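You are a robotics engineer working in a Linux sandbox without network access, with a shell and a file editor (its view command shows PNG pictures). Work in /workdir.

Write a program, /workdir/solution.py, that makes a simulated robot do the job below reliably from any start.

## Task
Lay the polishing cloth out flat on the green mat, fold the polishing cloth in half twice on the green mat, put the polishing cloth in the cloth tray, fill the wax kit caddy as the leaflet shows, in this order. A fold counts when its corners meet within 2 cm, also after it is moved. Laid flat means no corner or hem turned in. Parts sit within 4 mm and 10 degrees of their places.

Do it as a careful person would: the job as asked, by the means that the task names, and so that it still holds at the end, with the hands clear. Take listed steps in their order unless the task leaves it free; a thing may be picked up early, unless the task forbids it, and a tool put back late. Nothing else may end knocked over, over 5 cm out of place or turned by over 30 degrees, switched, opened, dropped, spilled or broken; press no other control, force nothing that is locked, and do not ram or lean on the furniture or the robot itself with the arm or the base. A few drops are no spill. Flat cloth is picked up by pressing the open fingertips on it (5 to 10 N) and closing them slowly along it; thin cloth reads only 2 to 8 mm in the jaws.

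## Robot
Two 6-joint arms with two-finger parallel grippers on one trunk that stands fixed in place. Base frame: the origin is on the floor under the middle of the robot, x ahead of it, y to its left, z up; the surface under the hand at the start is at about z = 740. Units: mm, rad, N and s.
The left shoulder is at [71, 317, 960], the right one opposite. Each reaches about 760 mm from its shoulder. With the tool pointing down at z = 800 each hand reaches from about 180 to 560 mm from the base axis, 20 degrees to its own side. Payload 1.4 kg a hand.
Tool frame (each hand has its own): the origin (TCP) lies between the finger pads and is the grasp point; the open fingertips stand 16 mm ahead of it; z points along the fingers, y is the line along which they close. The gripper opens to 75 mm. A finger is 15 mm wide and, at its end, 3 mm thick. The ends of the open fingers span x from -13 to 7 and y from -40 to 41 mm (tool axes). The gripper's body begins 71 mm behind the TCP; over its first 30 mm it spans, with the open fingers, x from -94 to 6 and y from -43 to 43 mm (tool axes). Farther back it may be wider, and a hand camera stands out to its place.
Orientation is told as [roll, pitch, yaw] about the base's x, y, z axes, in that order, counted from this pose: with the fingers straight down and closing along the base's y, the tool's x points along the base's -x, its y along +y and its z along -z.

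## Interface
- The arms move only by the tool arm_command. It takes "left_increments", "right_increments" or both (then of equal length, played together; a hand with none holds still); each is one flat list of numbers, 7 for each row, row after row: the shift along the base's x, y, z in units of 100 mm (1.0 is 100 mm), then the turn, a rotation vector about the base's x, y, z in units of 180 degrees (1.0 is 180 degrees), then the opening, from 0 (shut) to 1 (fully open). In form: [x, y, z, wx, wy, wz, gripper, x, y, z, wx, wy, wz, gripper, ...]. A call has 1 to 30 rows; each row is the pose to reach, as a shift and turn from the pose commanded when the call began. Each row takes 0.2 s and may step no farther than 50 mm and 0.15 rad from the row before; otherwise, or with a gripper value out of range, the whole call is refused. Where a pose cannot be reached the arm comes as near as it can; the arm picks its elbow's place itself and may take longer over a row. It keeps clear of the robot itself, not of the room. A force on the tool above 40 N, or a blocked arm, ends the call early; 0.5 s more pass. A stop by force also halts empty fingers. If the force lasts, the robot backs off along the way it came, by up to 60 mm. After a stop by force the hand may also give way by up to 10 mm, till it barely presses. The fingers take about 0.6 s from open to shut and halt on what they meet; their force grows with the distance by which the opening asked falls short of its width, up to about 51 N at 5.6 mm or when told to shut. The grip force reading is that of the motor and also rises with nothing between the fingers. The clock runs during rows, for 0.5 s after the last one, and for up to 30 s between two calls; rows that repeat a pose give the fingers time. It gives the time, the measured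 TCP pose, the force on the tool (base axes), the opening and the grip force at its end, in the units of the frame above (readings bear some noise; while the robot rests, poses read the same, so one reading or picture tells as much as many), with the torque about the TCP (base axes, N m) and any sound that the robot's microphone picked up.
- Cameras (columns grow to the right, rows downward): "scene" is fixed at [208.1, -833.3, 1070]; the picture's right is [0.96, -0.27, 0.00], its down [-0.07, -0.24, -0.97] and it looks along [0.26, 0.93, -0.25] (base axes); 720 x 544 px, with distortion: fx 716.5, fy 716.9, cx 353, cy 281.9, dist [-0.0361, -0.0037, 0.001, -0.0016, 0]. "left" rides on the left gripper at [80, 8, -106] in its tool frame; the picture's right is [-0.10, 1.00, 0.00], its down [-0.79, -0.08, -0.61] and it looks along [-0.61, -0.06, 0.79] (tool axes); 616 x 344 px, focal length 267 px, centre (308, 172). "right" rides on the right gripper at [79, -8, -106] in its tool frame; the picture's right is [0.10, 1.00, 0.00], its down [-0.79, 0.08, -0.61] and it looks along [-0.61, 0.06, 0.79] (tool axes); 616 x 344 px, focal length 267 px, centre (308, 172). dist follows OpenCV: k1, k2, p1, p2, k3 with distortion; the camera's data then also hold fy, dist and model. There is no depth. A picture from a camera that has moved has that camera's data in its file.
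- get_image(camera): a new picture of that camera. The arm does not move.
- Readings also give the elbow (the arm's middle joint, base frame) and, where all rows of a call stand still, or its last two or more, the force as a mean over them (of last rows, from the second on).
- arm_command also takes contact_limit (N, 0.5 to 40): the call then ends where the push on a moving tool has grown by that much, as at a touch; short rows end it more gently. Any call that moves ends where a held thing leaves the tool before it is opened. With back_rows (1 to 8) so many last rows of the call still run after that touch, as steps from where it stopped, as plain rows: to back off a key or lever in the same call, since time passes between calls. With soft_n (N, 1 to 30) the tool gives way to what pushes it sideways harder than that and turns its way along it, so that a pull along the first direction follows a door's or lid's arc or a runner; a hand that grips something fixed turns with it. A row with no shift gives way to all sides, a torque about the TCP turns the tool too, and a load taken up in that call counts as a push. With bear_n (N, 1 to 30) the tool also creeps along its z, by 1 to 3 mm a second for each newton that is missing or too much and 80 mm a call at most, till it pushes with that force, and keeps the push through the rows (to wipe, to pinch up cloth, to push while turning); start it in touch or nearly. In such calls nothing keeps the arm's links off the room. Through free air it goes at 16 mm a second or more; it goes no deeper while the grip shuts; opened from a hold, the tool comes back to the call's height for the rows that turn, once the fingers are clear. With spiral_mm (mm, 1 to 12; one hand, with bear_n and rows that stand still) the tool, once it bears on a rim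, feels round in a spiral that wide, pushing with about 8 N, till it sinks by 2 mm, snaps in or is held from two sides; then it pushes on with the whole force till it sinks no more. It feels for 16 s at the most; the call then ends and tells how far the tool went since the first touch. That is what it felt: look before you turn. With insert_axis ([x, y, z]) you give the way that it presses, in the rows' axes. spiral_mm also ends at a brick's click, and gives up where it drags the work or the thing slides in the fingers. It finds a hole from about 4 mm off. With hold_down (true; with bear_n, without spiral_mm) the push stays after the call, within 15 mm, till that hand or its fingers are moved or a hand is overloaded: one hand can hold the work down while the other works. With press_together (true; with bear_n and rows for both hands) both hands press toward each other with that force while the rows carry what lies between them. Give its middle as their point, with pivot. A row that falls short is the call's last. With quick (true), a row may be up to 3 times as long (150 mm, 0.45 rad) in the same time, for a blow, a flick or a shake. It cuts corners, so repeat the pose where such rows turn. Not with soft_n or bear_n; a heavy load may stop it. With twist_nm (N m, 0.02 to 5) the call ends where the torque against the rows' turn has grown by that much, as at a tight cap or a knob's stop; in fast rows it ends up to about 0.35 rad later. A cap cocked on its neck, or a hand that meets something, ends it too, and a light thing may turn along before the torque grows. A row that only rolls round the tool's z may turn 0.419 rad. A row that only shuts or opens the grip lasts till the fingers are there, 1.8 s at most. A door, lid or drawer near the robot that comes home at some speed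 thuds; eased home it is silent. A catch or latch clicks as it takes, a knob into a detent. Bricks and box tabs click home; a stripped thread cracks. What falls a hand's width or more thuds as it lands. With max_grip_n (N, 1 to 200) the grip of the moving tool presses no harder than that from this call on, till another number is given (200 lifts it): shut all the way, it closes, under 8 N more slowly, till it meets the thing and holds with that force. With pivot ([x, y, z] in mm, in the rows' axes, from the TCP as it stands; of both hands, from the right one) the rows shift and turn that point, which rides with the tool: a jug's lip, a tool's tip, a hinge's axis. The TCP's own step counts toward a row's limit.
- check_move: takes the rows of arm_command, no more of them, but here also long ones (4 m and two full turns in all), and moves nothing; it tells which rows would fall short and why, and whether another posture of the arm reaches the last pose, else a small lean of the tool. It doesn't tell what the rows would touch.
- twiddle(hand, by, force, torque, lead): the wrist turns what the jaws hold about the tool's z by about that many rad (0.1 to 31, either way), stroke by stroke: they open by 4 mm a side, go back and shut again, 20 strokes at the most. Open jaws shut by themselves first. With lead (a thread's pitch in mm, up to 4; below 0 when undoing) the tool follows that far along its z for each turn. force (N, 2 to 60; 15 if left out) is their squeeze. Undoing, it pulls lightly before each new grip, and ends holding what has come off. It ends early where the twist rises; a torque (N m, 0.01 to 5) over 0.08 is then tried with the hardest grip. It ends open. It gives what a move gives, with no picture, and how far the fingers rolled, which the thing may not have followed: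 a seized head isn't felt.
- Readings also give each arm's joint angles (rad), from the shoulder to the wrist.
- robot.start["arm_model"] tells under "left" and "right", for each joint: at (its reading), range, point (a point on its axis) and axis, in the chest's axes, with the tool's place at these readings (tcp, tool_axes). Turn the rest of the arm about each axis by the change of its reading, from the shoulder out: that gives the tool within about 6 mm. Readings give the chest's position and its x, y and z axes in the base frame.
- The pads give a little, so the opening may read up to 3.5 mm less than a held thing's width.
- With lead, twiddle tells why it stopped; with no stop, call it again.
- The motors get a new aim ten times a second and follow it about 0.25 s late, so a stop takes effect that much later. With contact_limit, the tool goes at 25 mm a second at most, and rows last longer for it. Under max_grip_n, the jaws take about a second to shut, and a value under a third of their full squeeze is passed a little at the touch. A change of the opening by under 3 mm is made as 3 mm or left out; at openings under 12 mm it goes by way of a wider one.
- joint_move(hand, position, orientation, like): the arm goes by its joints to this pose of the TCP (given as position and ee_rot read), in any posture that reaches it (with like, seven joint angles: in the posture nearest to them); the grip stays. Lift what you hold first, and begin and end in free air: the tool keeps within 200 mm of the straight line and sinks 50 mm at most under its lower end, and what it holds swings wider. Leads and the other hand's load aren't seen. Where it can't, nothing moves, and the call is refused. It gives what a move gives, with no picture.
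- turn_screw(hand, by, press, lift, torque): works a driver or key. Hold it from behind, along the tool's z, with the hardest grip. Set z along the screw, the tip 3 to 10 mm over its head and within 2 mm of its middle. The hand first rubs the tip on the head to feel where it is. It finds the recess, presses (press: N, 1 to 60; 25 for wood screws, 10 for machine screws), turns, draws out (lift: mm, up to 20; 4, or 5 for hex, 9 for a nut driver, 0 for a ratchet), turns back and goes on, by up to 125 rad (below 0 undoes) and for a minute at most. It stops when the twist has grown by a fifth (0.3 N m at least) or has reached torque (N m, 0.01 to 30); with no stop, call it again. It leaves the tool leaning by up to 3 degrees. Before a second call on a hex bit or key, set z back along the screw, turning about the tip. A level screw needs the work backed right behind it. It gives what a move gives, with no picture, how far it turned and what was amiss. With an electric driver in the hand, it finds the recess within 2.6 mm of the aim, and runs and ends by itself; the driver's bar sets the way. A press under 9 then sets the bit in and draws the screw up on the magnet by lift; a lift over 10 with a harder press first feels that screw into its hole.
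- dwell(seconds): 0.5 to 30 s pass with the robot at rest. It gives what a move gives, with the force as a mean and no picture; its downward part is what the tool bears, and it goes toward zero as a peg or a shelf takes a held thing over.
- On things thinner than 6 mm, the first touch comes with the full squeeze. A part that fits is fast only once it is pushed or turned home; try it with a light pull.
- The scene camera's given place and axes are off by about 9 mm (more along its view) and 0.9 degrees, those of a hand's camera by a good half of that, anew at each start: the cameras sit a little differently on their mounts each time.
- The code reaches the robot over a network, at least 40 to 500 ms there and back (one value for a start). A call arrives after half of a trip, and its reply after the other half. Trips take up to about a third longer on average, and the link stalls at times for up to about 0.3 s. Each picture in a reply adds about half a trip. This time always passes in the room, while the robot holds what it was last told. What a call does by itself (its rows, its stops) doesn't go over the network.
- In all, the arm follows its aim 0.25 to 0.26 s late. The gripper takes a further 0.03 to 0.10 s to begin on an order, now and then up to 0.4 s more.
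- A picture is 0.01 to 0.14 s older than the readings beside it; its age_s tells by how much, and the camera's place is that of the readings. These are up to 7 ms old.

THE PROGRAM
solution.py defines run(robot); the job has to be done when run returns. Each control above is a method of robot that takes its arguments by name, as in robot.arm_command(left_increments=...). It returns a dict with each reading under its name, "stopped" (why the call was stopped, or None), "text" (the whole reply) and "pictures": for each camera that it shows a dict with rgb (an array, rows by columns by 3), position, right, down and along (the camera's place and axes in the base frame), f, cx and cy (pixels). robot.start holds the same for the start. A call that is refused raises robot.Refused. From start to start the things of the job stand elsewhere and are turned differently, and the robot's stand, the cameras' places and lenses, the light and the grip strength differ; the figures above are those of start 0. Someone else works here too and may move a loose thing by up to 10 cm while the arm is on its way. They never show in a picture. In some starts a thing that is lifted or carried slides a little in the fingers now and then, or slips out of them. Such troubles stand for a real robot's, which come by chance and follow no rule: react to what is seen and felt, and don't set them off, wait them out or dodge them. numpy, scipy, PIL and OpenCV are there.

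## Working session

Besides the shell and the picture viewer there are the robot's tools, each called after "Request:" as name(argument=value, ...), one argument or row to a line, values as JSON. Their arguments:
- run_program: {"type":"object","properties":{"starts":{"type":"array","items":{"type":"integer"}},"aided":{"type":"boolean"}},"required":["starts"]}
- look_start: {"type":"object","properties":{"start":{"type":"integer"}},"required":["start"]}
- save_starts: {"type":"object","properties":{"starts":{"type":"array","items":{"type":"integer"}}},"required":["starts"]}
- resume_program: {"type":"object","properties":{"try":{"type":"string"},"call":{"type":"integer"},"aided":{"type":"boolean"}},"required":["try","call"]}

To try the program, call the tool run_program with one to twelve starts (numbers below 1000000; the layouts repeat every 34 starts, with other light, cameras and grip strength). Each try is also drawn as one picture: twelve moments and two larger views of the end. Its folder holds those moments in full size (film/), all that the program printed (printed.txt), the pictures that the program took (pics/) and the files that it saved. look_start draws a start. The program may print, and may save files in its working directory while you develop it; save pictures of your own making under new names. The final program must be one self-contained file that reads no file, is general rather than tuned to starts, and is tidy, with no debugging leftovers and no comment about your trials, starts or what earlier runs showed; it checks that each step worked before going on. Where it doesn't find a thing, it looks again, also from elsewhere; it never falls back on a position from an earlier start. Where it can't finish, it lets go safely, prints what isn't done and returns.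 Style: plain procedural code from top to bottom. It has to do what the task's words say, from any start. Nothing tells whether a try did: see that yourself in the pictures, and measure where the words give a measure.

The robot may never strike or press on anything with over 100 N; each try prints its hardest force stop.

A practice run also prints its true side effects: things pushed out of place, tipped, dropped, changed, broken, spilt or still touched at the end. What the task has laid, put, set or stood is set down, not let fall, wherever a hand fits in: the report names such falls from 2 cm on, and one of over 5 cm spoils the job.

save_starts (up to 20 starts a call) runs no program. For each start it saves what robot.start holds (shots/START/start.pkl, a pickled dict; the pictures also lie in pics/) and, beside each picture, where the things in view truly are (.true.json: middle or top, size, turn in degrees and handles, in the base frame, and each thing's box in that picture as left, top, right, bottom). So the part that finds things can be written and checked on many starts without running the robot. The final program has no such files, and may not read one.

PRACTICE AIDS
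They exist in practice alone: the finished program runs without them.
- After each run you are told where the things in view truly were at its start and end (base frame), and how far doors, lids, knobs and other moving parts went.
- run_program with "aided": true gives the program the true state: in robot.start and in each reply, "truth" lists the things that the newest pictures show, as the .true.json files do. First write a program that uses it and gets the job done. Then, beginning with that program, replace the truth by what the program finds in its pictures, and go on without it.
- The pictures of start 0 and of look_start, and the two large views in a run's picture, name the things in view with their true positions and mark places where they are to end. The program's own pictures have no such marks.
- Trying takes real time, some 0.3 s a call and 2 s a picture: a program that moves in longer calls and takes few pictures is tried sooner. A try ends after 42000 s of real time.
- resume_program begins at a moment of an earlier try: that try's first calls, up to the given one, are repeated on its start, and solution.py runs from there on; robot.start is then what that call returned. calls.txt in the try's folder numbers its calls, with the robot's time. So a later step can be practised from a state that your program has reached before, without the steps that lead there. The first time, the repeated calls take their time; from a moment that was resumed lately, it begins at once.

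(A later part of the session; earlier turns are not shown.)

```bash
cd /workdir; ls; ls src dev; wc -l src/*.py
```

```text
__pycache__
dev
pics
runs
shots
solution.py
src
start0
view
dev:
build.py
cal1.py
cal2.py
cal3.py
e1.py
e10.py
e11.py
e12.py
e13.py
e2.py
e3.py
e4.py
e5.py
e6.py
e7.py
e8.py
e9.py
fake.py
fric.py
kin.py
kp.py
lg.sh
lib0.py
lib1.py
load.py
mk.sh
mkresume.py
mont.py
old_p5_run008.py
src_before_017
sumlog.sh
summary.py
summary2.py
t1.py
t2.py
t3.py
t4.py
t5.py
t6.py
t7.py
t8.py
tips.py
v1.py
v2.py
v3.py
v4.py
v5.py
v6.py
v7.py
v8.py

src:
p1_model.py
p2_motion.py
p3_sight.py
p4_cloth_sight.py
p5_cloth.py
p6_fold.py
x_dev.py
x_layouts.py
x_resume.py
   253 src/p1_model.py
   331 src/p2_motion.py
   333 src/p3_sight.py
    72 src/p4_cloth_sight.py
   257 src/p5_cloth.py
   103 src/p6_fold.py
    47 src/x_dev.py
     3 src/x_layouts.py
    15 src/x_resume.py
  1414 total
```

```bash
cd /workdir; cat src/p1_model.py src/p2_motion.py
```

```text
"""Spread, fold and stow the polishing cloth, then fill the wax kit caddy.

Lengths are in mm and angles in rad, in the base frame. Poses are true poses: the errors of
the arms and of the hand cameras are estimated from the mat, the caddy and the fingertips.
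"""
import itertools
import pickle, time  #DEV

import cv2
import numpy as np
from scipy.ndimage import gaussian_filter1d, maximum_filter1d, minimum_filter1d
from scipy.optimize import least_squares
from scipy.spatial.transform import Rotation

DEG = np.pi / 180
UP = np.array([0.0, 0.0, 1.0])
HANDS = ("left", "right")
OTHER = {"left": "right", "right": "left"}

# The robot.
SHOULDER = {"left": np.array([60.0, 300.0, 960.0]), "right": np.array([60.0, -300.0, 960.0])}
UPPER_ARM, FOREARM, FOREARM_BEND = 264.0, np.hypot(245, 60), np.arctan2(60, 245)
WRIST_TO_TCP = np.array([44.0, 0.0, 166.3])
TOOL_DOWN = np.diag([-1.0, 1.0, -1.0])
JOINT_LOW = np.array([-2.5, -1.536, 0.035, -1.536, -1.536, -2.059])
JOINT_HIGH = np.array([2.5, 2.059, 3.054, 1.536, 1.536, 2.059])
LINK_MASS = np.array([0.15, 1.47, 0.98, 0.47, 0.4, 0.7])
STIFFNESS = np.array([80.0, 80, 80, 10, 10, 10])
FRICTION_LAG = np.array([0.22, 0.42, 0.55, 0.40, 0.45, 0.40]) * DEG
GEAR_PLAY = np.array([0.15, 0.04, 0.02, 0.02, 0.07, 0.05]) * DEG
EXTRA_TILTS = np.arange(-60, 96, 2.5) * DEG
FULL_OPENING = 75.0
TIP_AHEAD = 16.0
# A finger from its tip on: z in the tool frame, x of its curved back, its thickness.
FINGER_PROFILE = np.array([[16, -6.5, 3], [5, -15, 4.6], [-5, -22.3, 6.5], [-12, -26, 8.2], [-26, -36, 14],
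                           [-40, -49, 20], [-52, -66, 23], [-63, -94, 24]])

# Errors of one arm: joint offsets, sag per N m, play under gravity, shift and lean of its
# foot, shift and turn of its camera. Both arms, the mat and the caddy share one estimate.
OFFSET, SAG, PLAY = slice(0, 6), slice(6, 12), slice(12, 18)
SHIFT, LEAN, CAMERA_SHIFT, CAMERA_TURN = slice(18, 21), slice(21, 24), slice(24, 27), slice(27, 30)
ERROR_MEAN = np.r_[np.zeros(6), np.array([0, .03, .1, .2, 0, 0, 0, 0, 0, .1, .1, .35]) * DEG, np.zeros(12)]
ERROR_SPREAD = np.r_[np.array([.7, 1, 1.5, 2, 2, 2.5, 0, .1, .15, .4, .3, 0, 0, .05, .08, .2, .15, .3]) * DEG,
                     7, 3, 3, .3 * DEG, .6 * DEG, 0, 3.5, 3.5, 3.5, np.full(3, .45 * DEG)]
SLOTS = {"left": slice(0, 30), "right": slice(30, 60), "mat": slice(60, 63), "caddy": slice(63, 66)}

# The things of the job.
TABLE_Z, MAT_Z = 740.0, 743.0
MAT_HALF = np.array([180.0, 210.0])
CLOTH_HALF = np.array([150.0, 180.0])
PINCH_PUSH, RIDGE_OPENING = 8.0, 50.0

state = {}


class GiveUp(Exception):
    """The job cannot be carried on."""


def log(*words):  #DEV
    with np.printoptions(precision=1, suppress=True, linewidth=200), open("log.txt", "a") as f:  #DEV
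        print("%6.1f %5d" % (state["reading"]["time_s"], time.time() - state["t0"]), *words, file=f)  #DEV


# ---------------------------------------------------------------- geometry

def turn(axis, angle):
    """Rotation matrices about the x (0), y (1) or z (2) axis."""
    angle = np.asarray(angle, float)
    matrix = np.zeros(angle.shape + (3, 3))
    i, j = (axis + 1) % 3, (axis + 2) % 3
    matrix[..., axis, axis] = 1
    matrix[..., i, i] = matrix[..., j, j] = np.cos(angle)
    matrix[..., j, i] = np.sin(angle)
    matrix[..., i, j] = -np.sin(angle)
    return matrix


def spun(vector):
    return Rotation.from_rotvec(vector).as_matrix()


def turn_between(first, second):
    return Rotation.from_matrix(second @ first.T).as_rotvec()


def apply(matrix, vector):
    return np.einsum("...ij,...j->...i", matrix, vector)


def length(vector):
    return np.linalg.norm(vector, axis=-1)


def unit(vector):
    vector = np.asarray(vector, float)
    return vector / (length(vector)[..., None] + 1e-9)


def bearing(vector):
    return np.arctan2(vector[..., 1], vector[..., 0])


def heading(angle):
    return np.stack([np.cos(angle), np.sin(angle)], -1)


def wrapped(angle):
    return (angle + np.pi) % (2 * np.pi) - np.pi


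def across(vector):
    return np.stack([-vector[..., 1], vector[..., 0]], -1)


def at_height(xy, z):
    xy = np.asarray(xy, float)[..., :2]
    return np.concatenate([xy, np.broadcast_to(np.asarray(z, float)[..., None], xy.shape[:-1] + (1,))], -1)


def combinations(*choices):
    """One flat array for each argument, together holding every combination."""
    return [grid.ravel() for grid in np.meshgrid(*choices, indexing="ij")]


def tool_turn(yaw, tilt=0.0, side=0.0, spin=0.0):
    """Tool axes: fingers down and facing yaw, then tilted forward, to the side, and spun."""
    return turn(2, yaw) @ turn(1, -np.asarray(tilt)) @ turn(0, side) @ turn(2, spin) @ TOOL_DOWN


# ---------------------------------------------------------------- arm model

def chain(hand, q):
    """Joint places, joint axes, TCP and tool axes of a flawless arm."""
    frame = turn(2, q[..., 0])
    place = SHOULDER[hand] + np.zeros(q.shape[:-1] + (3,))
    places, axes = [place], [frame[..., 2]]
    steps = (((20, 0, 0), 1, 0), ((0, 0, UPPER_ARM), 1, np.pi / 2), ((245, 0, 60), 1, np.pi / 2),
             ((0, 0, -74), 0, 0), ((0, 0, 0), 2, 0))
    for joint, (link, axis, zero) in enumerate(steps, 1):
        place = place + frame @ np.array(link, float)
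        frame = frame @ turn(axis, q[..., joint] - zero)
        places.append(place)
        axes.append(frame[..., axis])
    frame = frame @ TOOL_DOWN
    return np.stack(places, -2), np.stack(axes, -2), place + frame @ WRIST_TO_TCP, frame


def solve_chain(hand, position, axes):
    """Joint angles of a flawless arm; not a number where the pose is too far."""
    wrist = position - axes @ WRIST_TO_TCP - SHOULDER[hand]
    swing = bearing(wrist)
    rest = turn(2, -swing) @ axes @ TOOL_DOWN
    pitch = np.arctan2(rest[..., 0, 2], rest[..., 2, 2])
    out = length(wrist[..., :2]) - 20 + 74 * np.sin(pitch)
    up = wrist[..., 2] + 74 * np.cos(pitch)
    span = np.hypot(out, up)
    with np.errstate(invalid="ignore"):
        shoulder = np.arctan2(out, up) - np.arccos((UPPER_ARM ** 2 + span ** 2 - FOREARM ** 2) / (2 * UPPER_ARM * span))
        elbow = np.arccos((span ** 2 - UPPER_ARM ** 2 - FOREARM ** 2) / (2 * UPPER_ARM * FOREARM)) + FOREARM_BEND
    return np.stack([swing, shoulder, elbow, pitch - shoulder - elbow + np.pi,
                     -np.arcsin(np.clip(rest[..., 1, 2], -1, 1)), np.arctan2(rest[..., 1, 0], rest[..., 1, 1])], -1)


def gravity_torque(hand, q):
    places, axes, _, tool = chain(hand, q)
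    centres = (places + np.concatenate([places[..., 1:, :], places[..., 5:, :]], -2)) / 2
    centres[..., 5, :] += tool @ np.array([5.0, 0.0, 70.0])
    weight = 9.81e-3 * LINK_MASS[:, None]
    moment = np.flip(np.cumsum(np.flip(weight * centres, -2), -2), -2) - np.cumsum(weight[::-1], 0)[::-1] * places
    return np.sum(np.cross(UP, moment) * axes, -1)


def yielding(hand, q):
    """How far the motors' aims lie beyond q for each newton with which the fingertips press down."""
    places, axes, position, tool = chain(hand, q)
    tips = position + TIP_AHEAD * tool[..., 2]
    return -1e-3 * np.cross(axes, tips[..., None, :] - places)[..., 2] / STIFFNESS


def errors_of(name):
    return state["estimate"][SLOTS[name]]


def joint_error(hand, q):
    errors, torque = errors_of(hand), gravity_torque(hand, q)
    return errors[OFFSET] + errors[SAG] * torque + errors[PLAY] * np.tanh(torque / 0.05)


def true_pose(hand, q, sense=0.0):
    """Where the tool is when the motors read q; sense is the way that each joint last went."""
    errors = errors_of(hand)
    _, _, position, axes = chain(hand, q + joint_error(hand, q) - GEAR_PLAY * sense)
    lean = spun(errors[LEAN])
    return SHOULDER[hand] + errors[SHIFT] + (position - SHOULDER[hand]) @ lean.T, lean @ axes


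def motor_angles(hand, position, axes):
    errors = errors_of(hand)
    lean = spun(errors[LEAN])
    q = solve_chain(hand, SHOULDER[hand] + (position - SHOULDER[hand] - errors[SHIFT]) @ lean, lean.T @ axes)
    return q - joint_error(hand, q - errors[OFFSET])


def slack(q):
    """How far the joints are from their ends and the arm from being stretched; below 0 is out of reach."""
    ends = np.minimum(q - JOINT_LOW, JOINT_HIGH - q).min(-1) - 0.035
    return np.nan_to_num(np.minimum(ends, (q[..., 2] - FOREARM_BEND - 0.3) / 2), nan=-1.0)


def camera_pose(hand, position, axes):
    errors, (place, turned) = errors_of(hand), state["mount"][hand]
    return position + axes @ (place + errors[CAMERA_SHIFT]), axes @ spun(errors[CAMERA_TURN]) @ turned


def read_angles(hand):
    angles, sign = state["reading"][hand + "_joint angles"], 1 if hand == "left" else -1
    return np.array([-sign * angles[0], angles[1], angles[3], angles[4], sign * (angles[5] - np.pi / 2), sign * angles[6]])


def read_sense(hand):
    return np.tanh((state["aim"][hand] - read_angles(hand)) / 0.004)


def tool_pose(hand):
    return true_pose(hand, read_angles(hand), read_sense(hand))


def jaw_width(hand):
    return state["reading"][hand + "_grip_width"]


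def wake(robot):
    """Take over the start readings; nothing is known yet of the room."""
    state.clear()
    state.update(robot=robot, reading=robot.start, aim={}, goal={}, sense={}, push={}, grip={}, mount={}, lens={},
                 holding={}, parts={}, fixtures={}, pictures=[])
    state["t0"] = time.time()  #DEV
    state["estimate"] = np.r_[ERROR_MEAN, ERROR_MEAN, np.zeros(6)]
    state["doubt"] = np.diag(np.r_[ERROR_SPREAD, ERROR_SPREAD, np.zeros(6)] ** 2)
    for hand in HANDS:
        q, picture = read_angles(hand), robot.start["pictures"][hand]
        _, _, position, axes = chain(hand, q)
        state["aim"][hand], state["goal"][hand], state["sense"][hand], state["push"][hand] = q, q, np.zeros(6), 0.0
        state["grip"][hand] = jaw_width(hand)
        state["mount"][hand] = (axes.T @ (picture["position"] - position), axes.T @ given_axes(picture))
        state["lens"][hand] = (picture["f"], np.array([picture["cx"], picture["cy"]]), picture["rgb"].shape[1::-1])


def given_axes(picture):
    return Rotation.from_matrix(np.array([picture["right"], picture["down"], picture["along"]]).T).as_matrix()


# ---------------------------------------------------------------- clearance

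def hand_points(opening):
    """Points on the fingers, the gripper's body and the camera's stick, in the tool frame."""
    points = []
    for z, back, thick in FINGER_PROFILE:
        for x, side in itertools.product(np.linspace(6, back, 2 + int(6 - back) // 22), (-1, 1)):
            points += [(x, side * opening / 2, z), (x, side * (opening / 2 + thick * (1 - (6 - x) / 170)), z)]
    points += itertools.product((-94, -69, -44, -19, 6), (-47, -24, 0, 24, 47), (-71, -98))
    points += [(x, 0, -112) for x in (20, 40, 60)]
    points += itertools.product((70, 102), (-19, 19), (-98, -128))
    return np.array(points, float)


def arm_balls(hand, q):
    """Centres and radii of balls that cover the wrist and the two long links."""
    places, _, position, axes = chain(hand, q + errors_of(hand)[OFFSET])
    shoulder, elbow, knuckle, wrist = (places[..., k, :] for k in (1, 2, 3, 4))
    centres = [wrist + axes[..., 2] * 40, wrist, (wrist + knuckle) / 2, knuckle]
    centres += [elbow + (knuckle - elbow) * k / 4 for k in range(4)] + [(shoulder + elbow) / 2]
    return np.stack(centres, -2) + errors_of(hand)[SHIFT], np.array([36, 52, 52, 42, 45, 40, 40, 40, 45.0])


def box_distance(points, box):
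    centre, axes, half = box
    beyond = np.abs((points - centre) @ axes) - half
    return length(np.maximum(beyond, 0)) + np.minimum(beyond.max(-1), 0)


def post_distance(points, xy, radius, top):
    out, up = length(points[..., :2] - xy) - radius, points[..., 2] - top
    return np.hypot(np.maximum(out, 0), np.maximum(up, 0)) + np.minimum(np.maximum(out, up), 0)


def room_distance(points, ignore=()):
    """Distance from points to the nearest thing that stands on the table or belongs to the robot's trunk."""
    nearest = box_distance(points, (np.array([-20.0, 0, 875]), np.eye(3), np.array([150.0, 400, 45])))
    nearest = np.minimum(nearest, post_distance(points, np.array([-40.0, 0]), 60, 1700))
    for name, box in state["fixtures"].items():
        if name not in ignore:
            nearest = np.minimum(nearest, box_distance(points, box))
    for name, part in state["parts"].items():
        if name not in ignore:
            for radius, height in part["shape"]:
                nearest = np.minimum(nearest, post_distance(points, part["xy"], radius, part["foot"] + height))
    return nearest


def clearance(hand, q, opening, ignore=(), other=None):
    """Least gap between an arm at q and the room or the other arm; the fingertips may touch the table."""
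    position, axes = true_pose(hand, q)
    model = hand_points(opening)
    points = position[..., None, :] + model @ np.swapaxes(axes, -1, -2)
    centres, radii = arm_balls(hand, q)
    gap = np.minimum(room_distance(points, ignore).min(-1), (room_distance(centres[..., :8, :], ignore) - radii[:8]).min(-1))
    gap = np.minimum(gap, points[..., model[:, 2] < -30, 2].min(-1) - TABLE_Z)
    if "arm" not in ignore:
        other = state["goal"][OTHER[hand]] if other is None else other
        gap = np.minimum(gap, arms_gap(hand, q, other))
    return np.nan_to_num(gap, nan=-99.0)


def arms_gap(hand, q, other):
    """Least gap between this arm at q and the other one at its angles."""
    pairs = np.array([[0, 12, -2, 16], [-15, 18, -30, 22], [-48, 20, -56, 24], [-10, 20, -58, 22], [-72, 22, -85, 27], [-22, 22, -85, 27]], float)
    hand_balls = np.vstack([pairs, pairs * (1, -1, 1, 1), [[45, 0, -112, 13], [86, 0, -112, 26]]])
    balls = []
    for name, angles in ((hand, q), (OTHER[hand], other)):
        centres, radii = arm_balls(name, angles)
        position, axes = true_pose(name, angles)
        balls.append((np.concatenate([centres, position[..., None, :] + hand_balls[:, :3] @ np.swapaxes(axes, -1, -2)], -2),
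                      np.r_[radii, hand_balls[:, 3]]))
    (mine, my_radii), (theirs, their_radii) = balls
    squares = np.sum(mine ** 2, -1)[..., :, None] + np.sum(theirs ** 2, -1)[..., None, :] - 2 * mine @ np.swapaxes(theirs, -1, -2)
    return (np.sqrt(np.abs(squares)) - my_radii[:, None] - their_radii).min((-1, -2))


# ---------------------------------------------------------------- motion

def goal_pose(hand):
    return true_pose(hand, state["goal"][hand])


def straight(first, second, count):
    """Poses on the line from one pose to another, without the first."""
    share = np.arange(1, count + 1)[:, None] / count
    return first[0] + share * (second[0] - first[0]), spun(share * turn_between(first[1], second[1])) @ first[1]


def line_rows(hand, start, position, axes, step):
    first = true_pose(hand, start)
    count = max(length(position - first[0]) / step, length(turn_between(first[1], axes)) / min(0.12, step / 120))
    return motor_angles(hand, *straight(first, (position, axes), int(np.ceil(count + 1e-6))))


def joint_rows(hand, start, end, step):
    shares = np.linspace(0, 1, 41)
    effort = np.r_[0, np.cumsum(row_effort(hand, start + shares[:, None] * (end - start), step, 0.12) + 1e-9)]
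    shares = np.interp(np.linspace(0, effort[-1], int(np.ceil(effort[-1])) + 1)[1:], effort, shares)
    return start + shares[:, None] * (end - start)


def play(paths, grips=None, rest=0, push=0.0, **options):
    """Run rows of motor angles, for one hand or both, pressing down with push. Tells whether all were carried out."""
    grips = grips or {}
    count = rest + max([len(rows) for rows in paths.values()] + [np.size(grip) for grip in grips.values()])
    tracks, pieces = {}, np.ones(count, int)
    for hand in set(paths) | set(grips):
        rows, grip = np.reshape(paths.get(hand, state["goal"][hand]), (-1, 6)), np.atleast_1d(grips.get(hand, state["grip"][hand]))
        if np.isnan(rows).any():
            raise GiveUp("a pose is out of reach")
        aims = motor_aims(hand, prolonged(rows, count), prolonged(np.atleast_1d(push), count))
        tracks[hand] = aims, prolonged(grip, count)
        pieces = np.maximum(pieces, np.ceil(row_effort(hand, aims, 47.0, 0.14)).astype(int))
    marks = np.concatenate([row + np.arange(1, number + 1) / number for row, number in enumerate(pieces)])
    for begin in range(0, len(marks), 30):
        increments = {}
        for hand, (aims, grip) in tracks.items():
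            chunk = marks[begin:begin + 30]
            rows = np.stack([np.interp(chunk, np.arange(count + 1), column) for column in aims.T], -1)
            increments[hand + "_increments"] = to_increments(hand, rows, grip[np.ceil(chunk).astype(int) - 1])
        reading = state["reading"] = state["robot"].arm_command(**increments, **options)
        state.setdefault("calls", []).append(({hand: state["aim"][hand].copy() for hand in HANDS}, {k: v for k, v in reading.items() if k != "pictures"}, options))  #DEV
        for hand in tracks:  #DEV
            log(" ", hand, len(increments[hand + "_increments"]) // 7, "rows to", goal_pose(hand)[0], "off", tool_pose(hand)[0] - goal_pose(hand)[0], "F", reading[hand + "_force"], "w", jaw_width(hand), reading["stopped"] or "", [(k, v) for k, v in reading.items() if not k.startswith(("left_", "right_", "chest", "time", "text", "pictures", "stopped", "truth", "left joints", "right joints", "stops so far"))] or "")  #DEV
        if reading["stopped"] or any("out of reach" in key for key in reading):
            log("  TEXT", [line for line in reading["text"].splitlines() if not line.startswith(("left_", "right_", "chest", "time", "left joints", "right joints"))])  #DEV
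            for hand in tracks:
                state["goal"][hand] = state["aim"][hand] = read_angles(hand)
                state["sense"][hand], state["push"][hand] = np.zeros(6), 0.0
            return False
    return True


def prolonged(rows, count):
    return rows[np.minimum(np.arange(count), len(rows) - 1)]


def row_effort(hand, rows, step, swing):
    """The steps from row to row, as shares of the longest allowed shift or turn."""
    _, _, positions, axes = chain(hand, rows)
    turns = Rotation.from_matrix(axes[1:] @ np.swapaxes(axes[:-1], 1, 2)).magnitude()
    return np.maximum(length(np.diff(positions, axis=0)) / step, turns / swing)


def motor_aims(hand, rows, pushes):
    """The aims for the motors, from the present one on: each joint is led by as much as friction and the push hold it back."""
    aims = [state["aim"][hand]]
    for q, push in zip(rows, pushes):
        changed = np.any(q != state["goal"][hand]) or push != state["push"][hand]
        state["sense"][hand] = np.clip(state["sense"][hand] + (q - state["goal"][hand]) / 0.003, -1, 1)
        state["goal"][hand], state["push"][hand] = q, push
        aims.append(q + FRICTION_LAG * state["sense"][hand] + push * yielding(hand, q) if changed else aims[-1])
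    return np.array(aims)


def to_increments(hand, aims, grips):
    _, _, origin, origin_axes = chain(hand, state["aim"][hand])
    _, _, positions, axes = chain(hand, aims)
    state["aim"][hand], state["grip"][hand] = aims[-1], grips[-1]
    rows = np.c_[(positions - origin) / 100, turn_between(origin_axes, axes) / np.pi, np.clip(np.divide(grips, FULL_OPENING), 0, 1)]
    return rows.ravel().tolist()


def slide(hand, position, axes=None, step=25.0, grip=None, **options):
    """Move the tool on a straight line."""
    axes = goal_pose(hand)[1] if axes is None else axes
    rows = line_rows(hand, state["goal"][hand], np.asarray(position, float), axes, step)
    return play({hand: rows}, None if grip is None else {hand: grip}, **options)


def settle(hands, within=1.5, tries=2):
    """Push the joints that friction has left short of their goal."""
    for _ in range(tries):
        increments = {}
        for hand in hands:
            if length(tool_pose(hand)[0] - goal_pose(hand)[0]) > within:
                q, aim = read_angles(hand), state["aim"][hand]
                missing = state["goal"][hand] + GEAR_PLAY * read_sense(hand) - q
                way = np.sign(missing)
                pushed = q + missing + way * np.maximum(FRICTION_LAG * 0.8, way * (aim - q))
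                pushed = np.where(np.abs(missing) > 0.1 * DEG, pushed, aim)
                pushed = state["goal"][hand] + np.clip(pushed - state["goal"][hand], -2 * DEG, 2 * DEG)
                increments[hand + "_increments"] = to_increments(hand, pushed[None], [state["grip"][hand]])
        if not increments:
            return
        state["reading"] = state["robot"].arm_command(**increments)
        log("  settle", [tool_pose(hand)[0] - goal_pose(hand)[0] for hand in hands])  #DEV


def raised(hand, q, rise, retreat):
    """The posture that holds the tool higher and nearer, tilted outward as far as the wrist needs; or None."""
    position, axes = true_pose(hand, q)
    outward = np.array([np.cos(q[0]), np.sin(q[0]), 0.0])
    tilt, back = combinations(np.arange(0, 70, 6) * DEG, np.array([0.0, 25, 50, -25]))
    options = motor_angles(hand, position + rise * UP - (back[:, None] + retreat) * outward, spun(tilt[:, None] * np.cross(outward, UP)) @ axes)
    cost = np.where(slack(options) > 0.01, tilt + np.abs(back) / 60, np.inf)
    return options[np.argmin(cost)] if np.isfinite(cost.min()) else None


def route(hand, end, opening, ignore=(), step=42.0, load=None):
    """Rows to a posture that keep clear of the room: direct if possible, else over the top."""
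    start = state["goal"][hand]

    def gaps(rows):
        gap = clearance(hand, rows, opening, ignore)
        position, axes = true_pose(hand, rows)
        gap = np.minimum(gap, position[:, 2] - MAT_Z)
        if load is not None:
            points = position[:, None] + load @ np.swapaxes(axes, 1, 2)
            gap = np.minimum(gap, np.minimum(room_distance(points, ignore), points[..., 2] - TABLE_Z).min(-1))
        return gap

    first, last = gaps(np.array([start, end]))
    best, best_score = None, -np.inf
    for away, toward in sorted(itertools.product(((0, 0), (50, 0), (110, 0), (30, 65), (180, 0)), repeat=2), key=np.sum):
        stops = [start, raised(hand, start, *away) if any(away) else start, raised(hand, end, *toward) if any(toward) else end, end]
        if any(stop is None for stop in stops):
            continue
        legs = [(a, b) for a, b in zip(stops, stops[1:]) if a is not b]
        fine = np.vstack([joint_rows(hand, a, b, 14.0) for a, b in legs])
        way = np.cumsum(length(np.diff(true_pose(hand, np.vstack([start, fine]))[0], axis=0)))
        wanted = np.minimum(25, np.minimum(first - 2 + 0.2 * way, last - 2 + 0.2 * (way[-1] - way)))
        score = (gaps(fine) - wanted).min()
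        if score > best_score:
            best, best_score = legs, score
        if score >= 0:
            break
    if best_score < -15:
        return None
    return np.vstack([joint_rows(hand, a, b, step) for a, b in best])


def leaning(hand, position, axes):
    """Tilt, side tilt and spin of the tool, counted from the way that the arm reaches; the spin within the wrist's range."""
    rest = turn(2, -bearing(position - SHOULDER[hand])) @ axes @ TOOL_DOWN
    return np.stack([-np.arctan2(rest[..., 0, 2], rest[..., 2, 2]), -np.arcsin(rest[..., 1, 2]),
                     np.clip(np.arctan2(rest[..., 1, 0], rest[..., 1, 1]), -1.85, 1.85)], -1)


def tilted_postures(hand, positions, leanings, ignore=()):
    """For each position the postures with that leaning and any further tilt, and what each of them costs."""
    tilt, side, spin = leanings.T[..., None]
    options = motor_angles(hand, positions[:, None], tool_turn(bearing(positions - SHOULDER[hand])[:, None], tilt + EXTRA_TILTS, side, spin))
    usable = (slack(options) > 0) & (np.abs(tilt + EXTRA_TILTS) < 40 * DEG + (positions[:, 2:] - MAT_Z - 20) / 200)
    gap = np.zeros(usable.shape)
    gap[usable] = clearance(hand, options[usable], 10.0, ("arm", *ignore))
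    return options, np.where(gap > 0, EXTRA_TILTS ** 2 + (np.maximum(20 - gap, 0) / 10) ** 2, np.inf)


def carry_rows(hand, positions, axes, ignore=()):
    """Rows that take the TCP through the positions and end with these axes, tilted outward as far as the arm needs.

    A position that cannot be held is drawn toward the middle of the arm's range.
    """
    leanings = np.linspace(leaning(hand, *goal_pose(hand)), leaning(hand, positions[-1], axes), len(positions) + 1)[1:]
    options, cost = tilted_postures(hand, positions, leanings, ignore)
    for _ in range(20):
        beyond = ~np.isfinite(cost.min(1))
        if not beyond.any():
            break
        log("BEYOND", hand, positions[beyond].round().tolist())  #DEV
        easy = SHOULDER[hand] + at_height(380 * unit((positions - SHOULDER[hand])[:, :2]), -60)
        positions = positions + 8 * beyond[:, None] * unit(easy - positions)
        options[beyond], cost[beyond] = tilted_postures(hand, positions[beyond], leanings[beyond], ignore)
    else:
        raise GiveUp("the %s hand cannot carry the cloth that way" % hand)
    cost[-1] *= 20
    jump = 16 * (EXTRA_TILTS[:, None] - EXTRA_TILTS) ** 2
    total, came_from = 16 * EXTRA_TILTS ** 2 + cost[0], []
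    for row_cost in cost[1:]:
        came_from.append(np.argmin(total + jump, 1))
        total = np.min(total + jump, 1) + row_cost
    chosen = [int(np.argmin(total))]
    for links in came_from[::-1]:
        chosen.append(links[chosen[-1]])
    return options[np.arange(len(positions)), chosen[::-1]]


def carry(ways, step, axes=None, ignore=()):
    """Take one hand or both along their points, in step with each other, and on again if a slip ends the call."""
    ways = {hand: np.vstack([goal_pose(hand)[0], way]) for hand, way in ways.items()}
    legs = np.max([length(np.diff(way, axis=0)) for way in ways.values()], 0)
    along = np.r_[0, np.cumsum(legs + 1e-6)]
    marks = np.linspace(0, along[-1], int(np.ceil(along[-1] / step)) + 1)[1:]
    paths = {hand: carry_rows(hand, np.stack([np.interp(marks, along, column) for column in way.T], -1),
                              axes[hand] if axes else goal_pose(hand)[1], ignore) for hand, way in ways.items()}
    for _ in range(3):
        if play(paths):
            return True
        if "left the tool" not in str(state["reading"]["stopped"]):
            break
        reached = np.argmin(sum(length(rows - state["goal"][hand]) for hand, rows in paths.items()))
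        paths = {hand: rows[reached:] for hand, rows in paths.items()}
    return False


def within_reach(points, axes, way, ignore=()):
    """The least shift along a way after which each hand can hold its point, with a little to spare."""
    for shift in sorted(np.arange(-240, 241, 10.0), key=abs):
        for hand, point in points.items():
            positions = point + np.outer([shift - 6, shift + 6], at_height(way, 0))
            if not np.isfinite(tilted_postures(hand, positions, leaning(hand, positions, axes[hand]), ignore)[1].min(1)).all():
                break
        else:
            return shift
    return 0.0


def travel(hand, end, grip=None, ignore=(), step=42.0, load=None):
    """Go to a posture through free air."""
    opening = state["grip"][hand] if grip is None else grip
    rows = route(hand, end, max(opening, jaw_width(hand)), ignore, step, load)
    if rows is None and OTHER[hand] not in state["holding"]:
        park(OTHER[hand])
        rows = route(hand, end, max(opening, jaw_width(hand)), ignore, step, load)
    if rows is None:
        raise GiveUp("there is no free way for the %s arm" % hand)
    return play({hand: rows}, {hand: opening})


def park(hand):
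    """Fold an arm away, high up on its own side."""
    sign = 1 if hand == "left" else -1
    q = np.array([sign * 0.75, -0.15, 1.65, 1.35, 0.0, 0.0])
    if np.abs(state["goal"][hand] - q).max() > 0.05:
        rows = route(hand, q, jaw_width(hand))
        if rows is not None:
            play({hand: rows})
```

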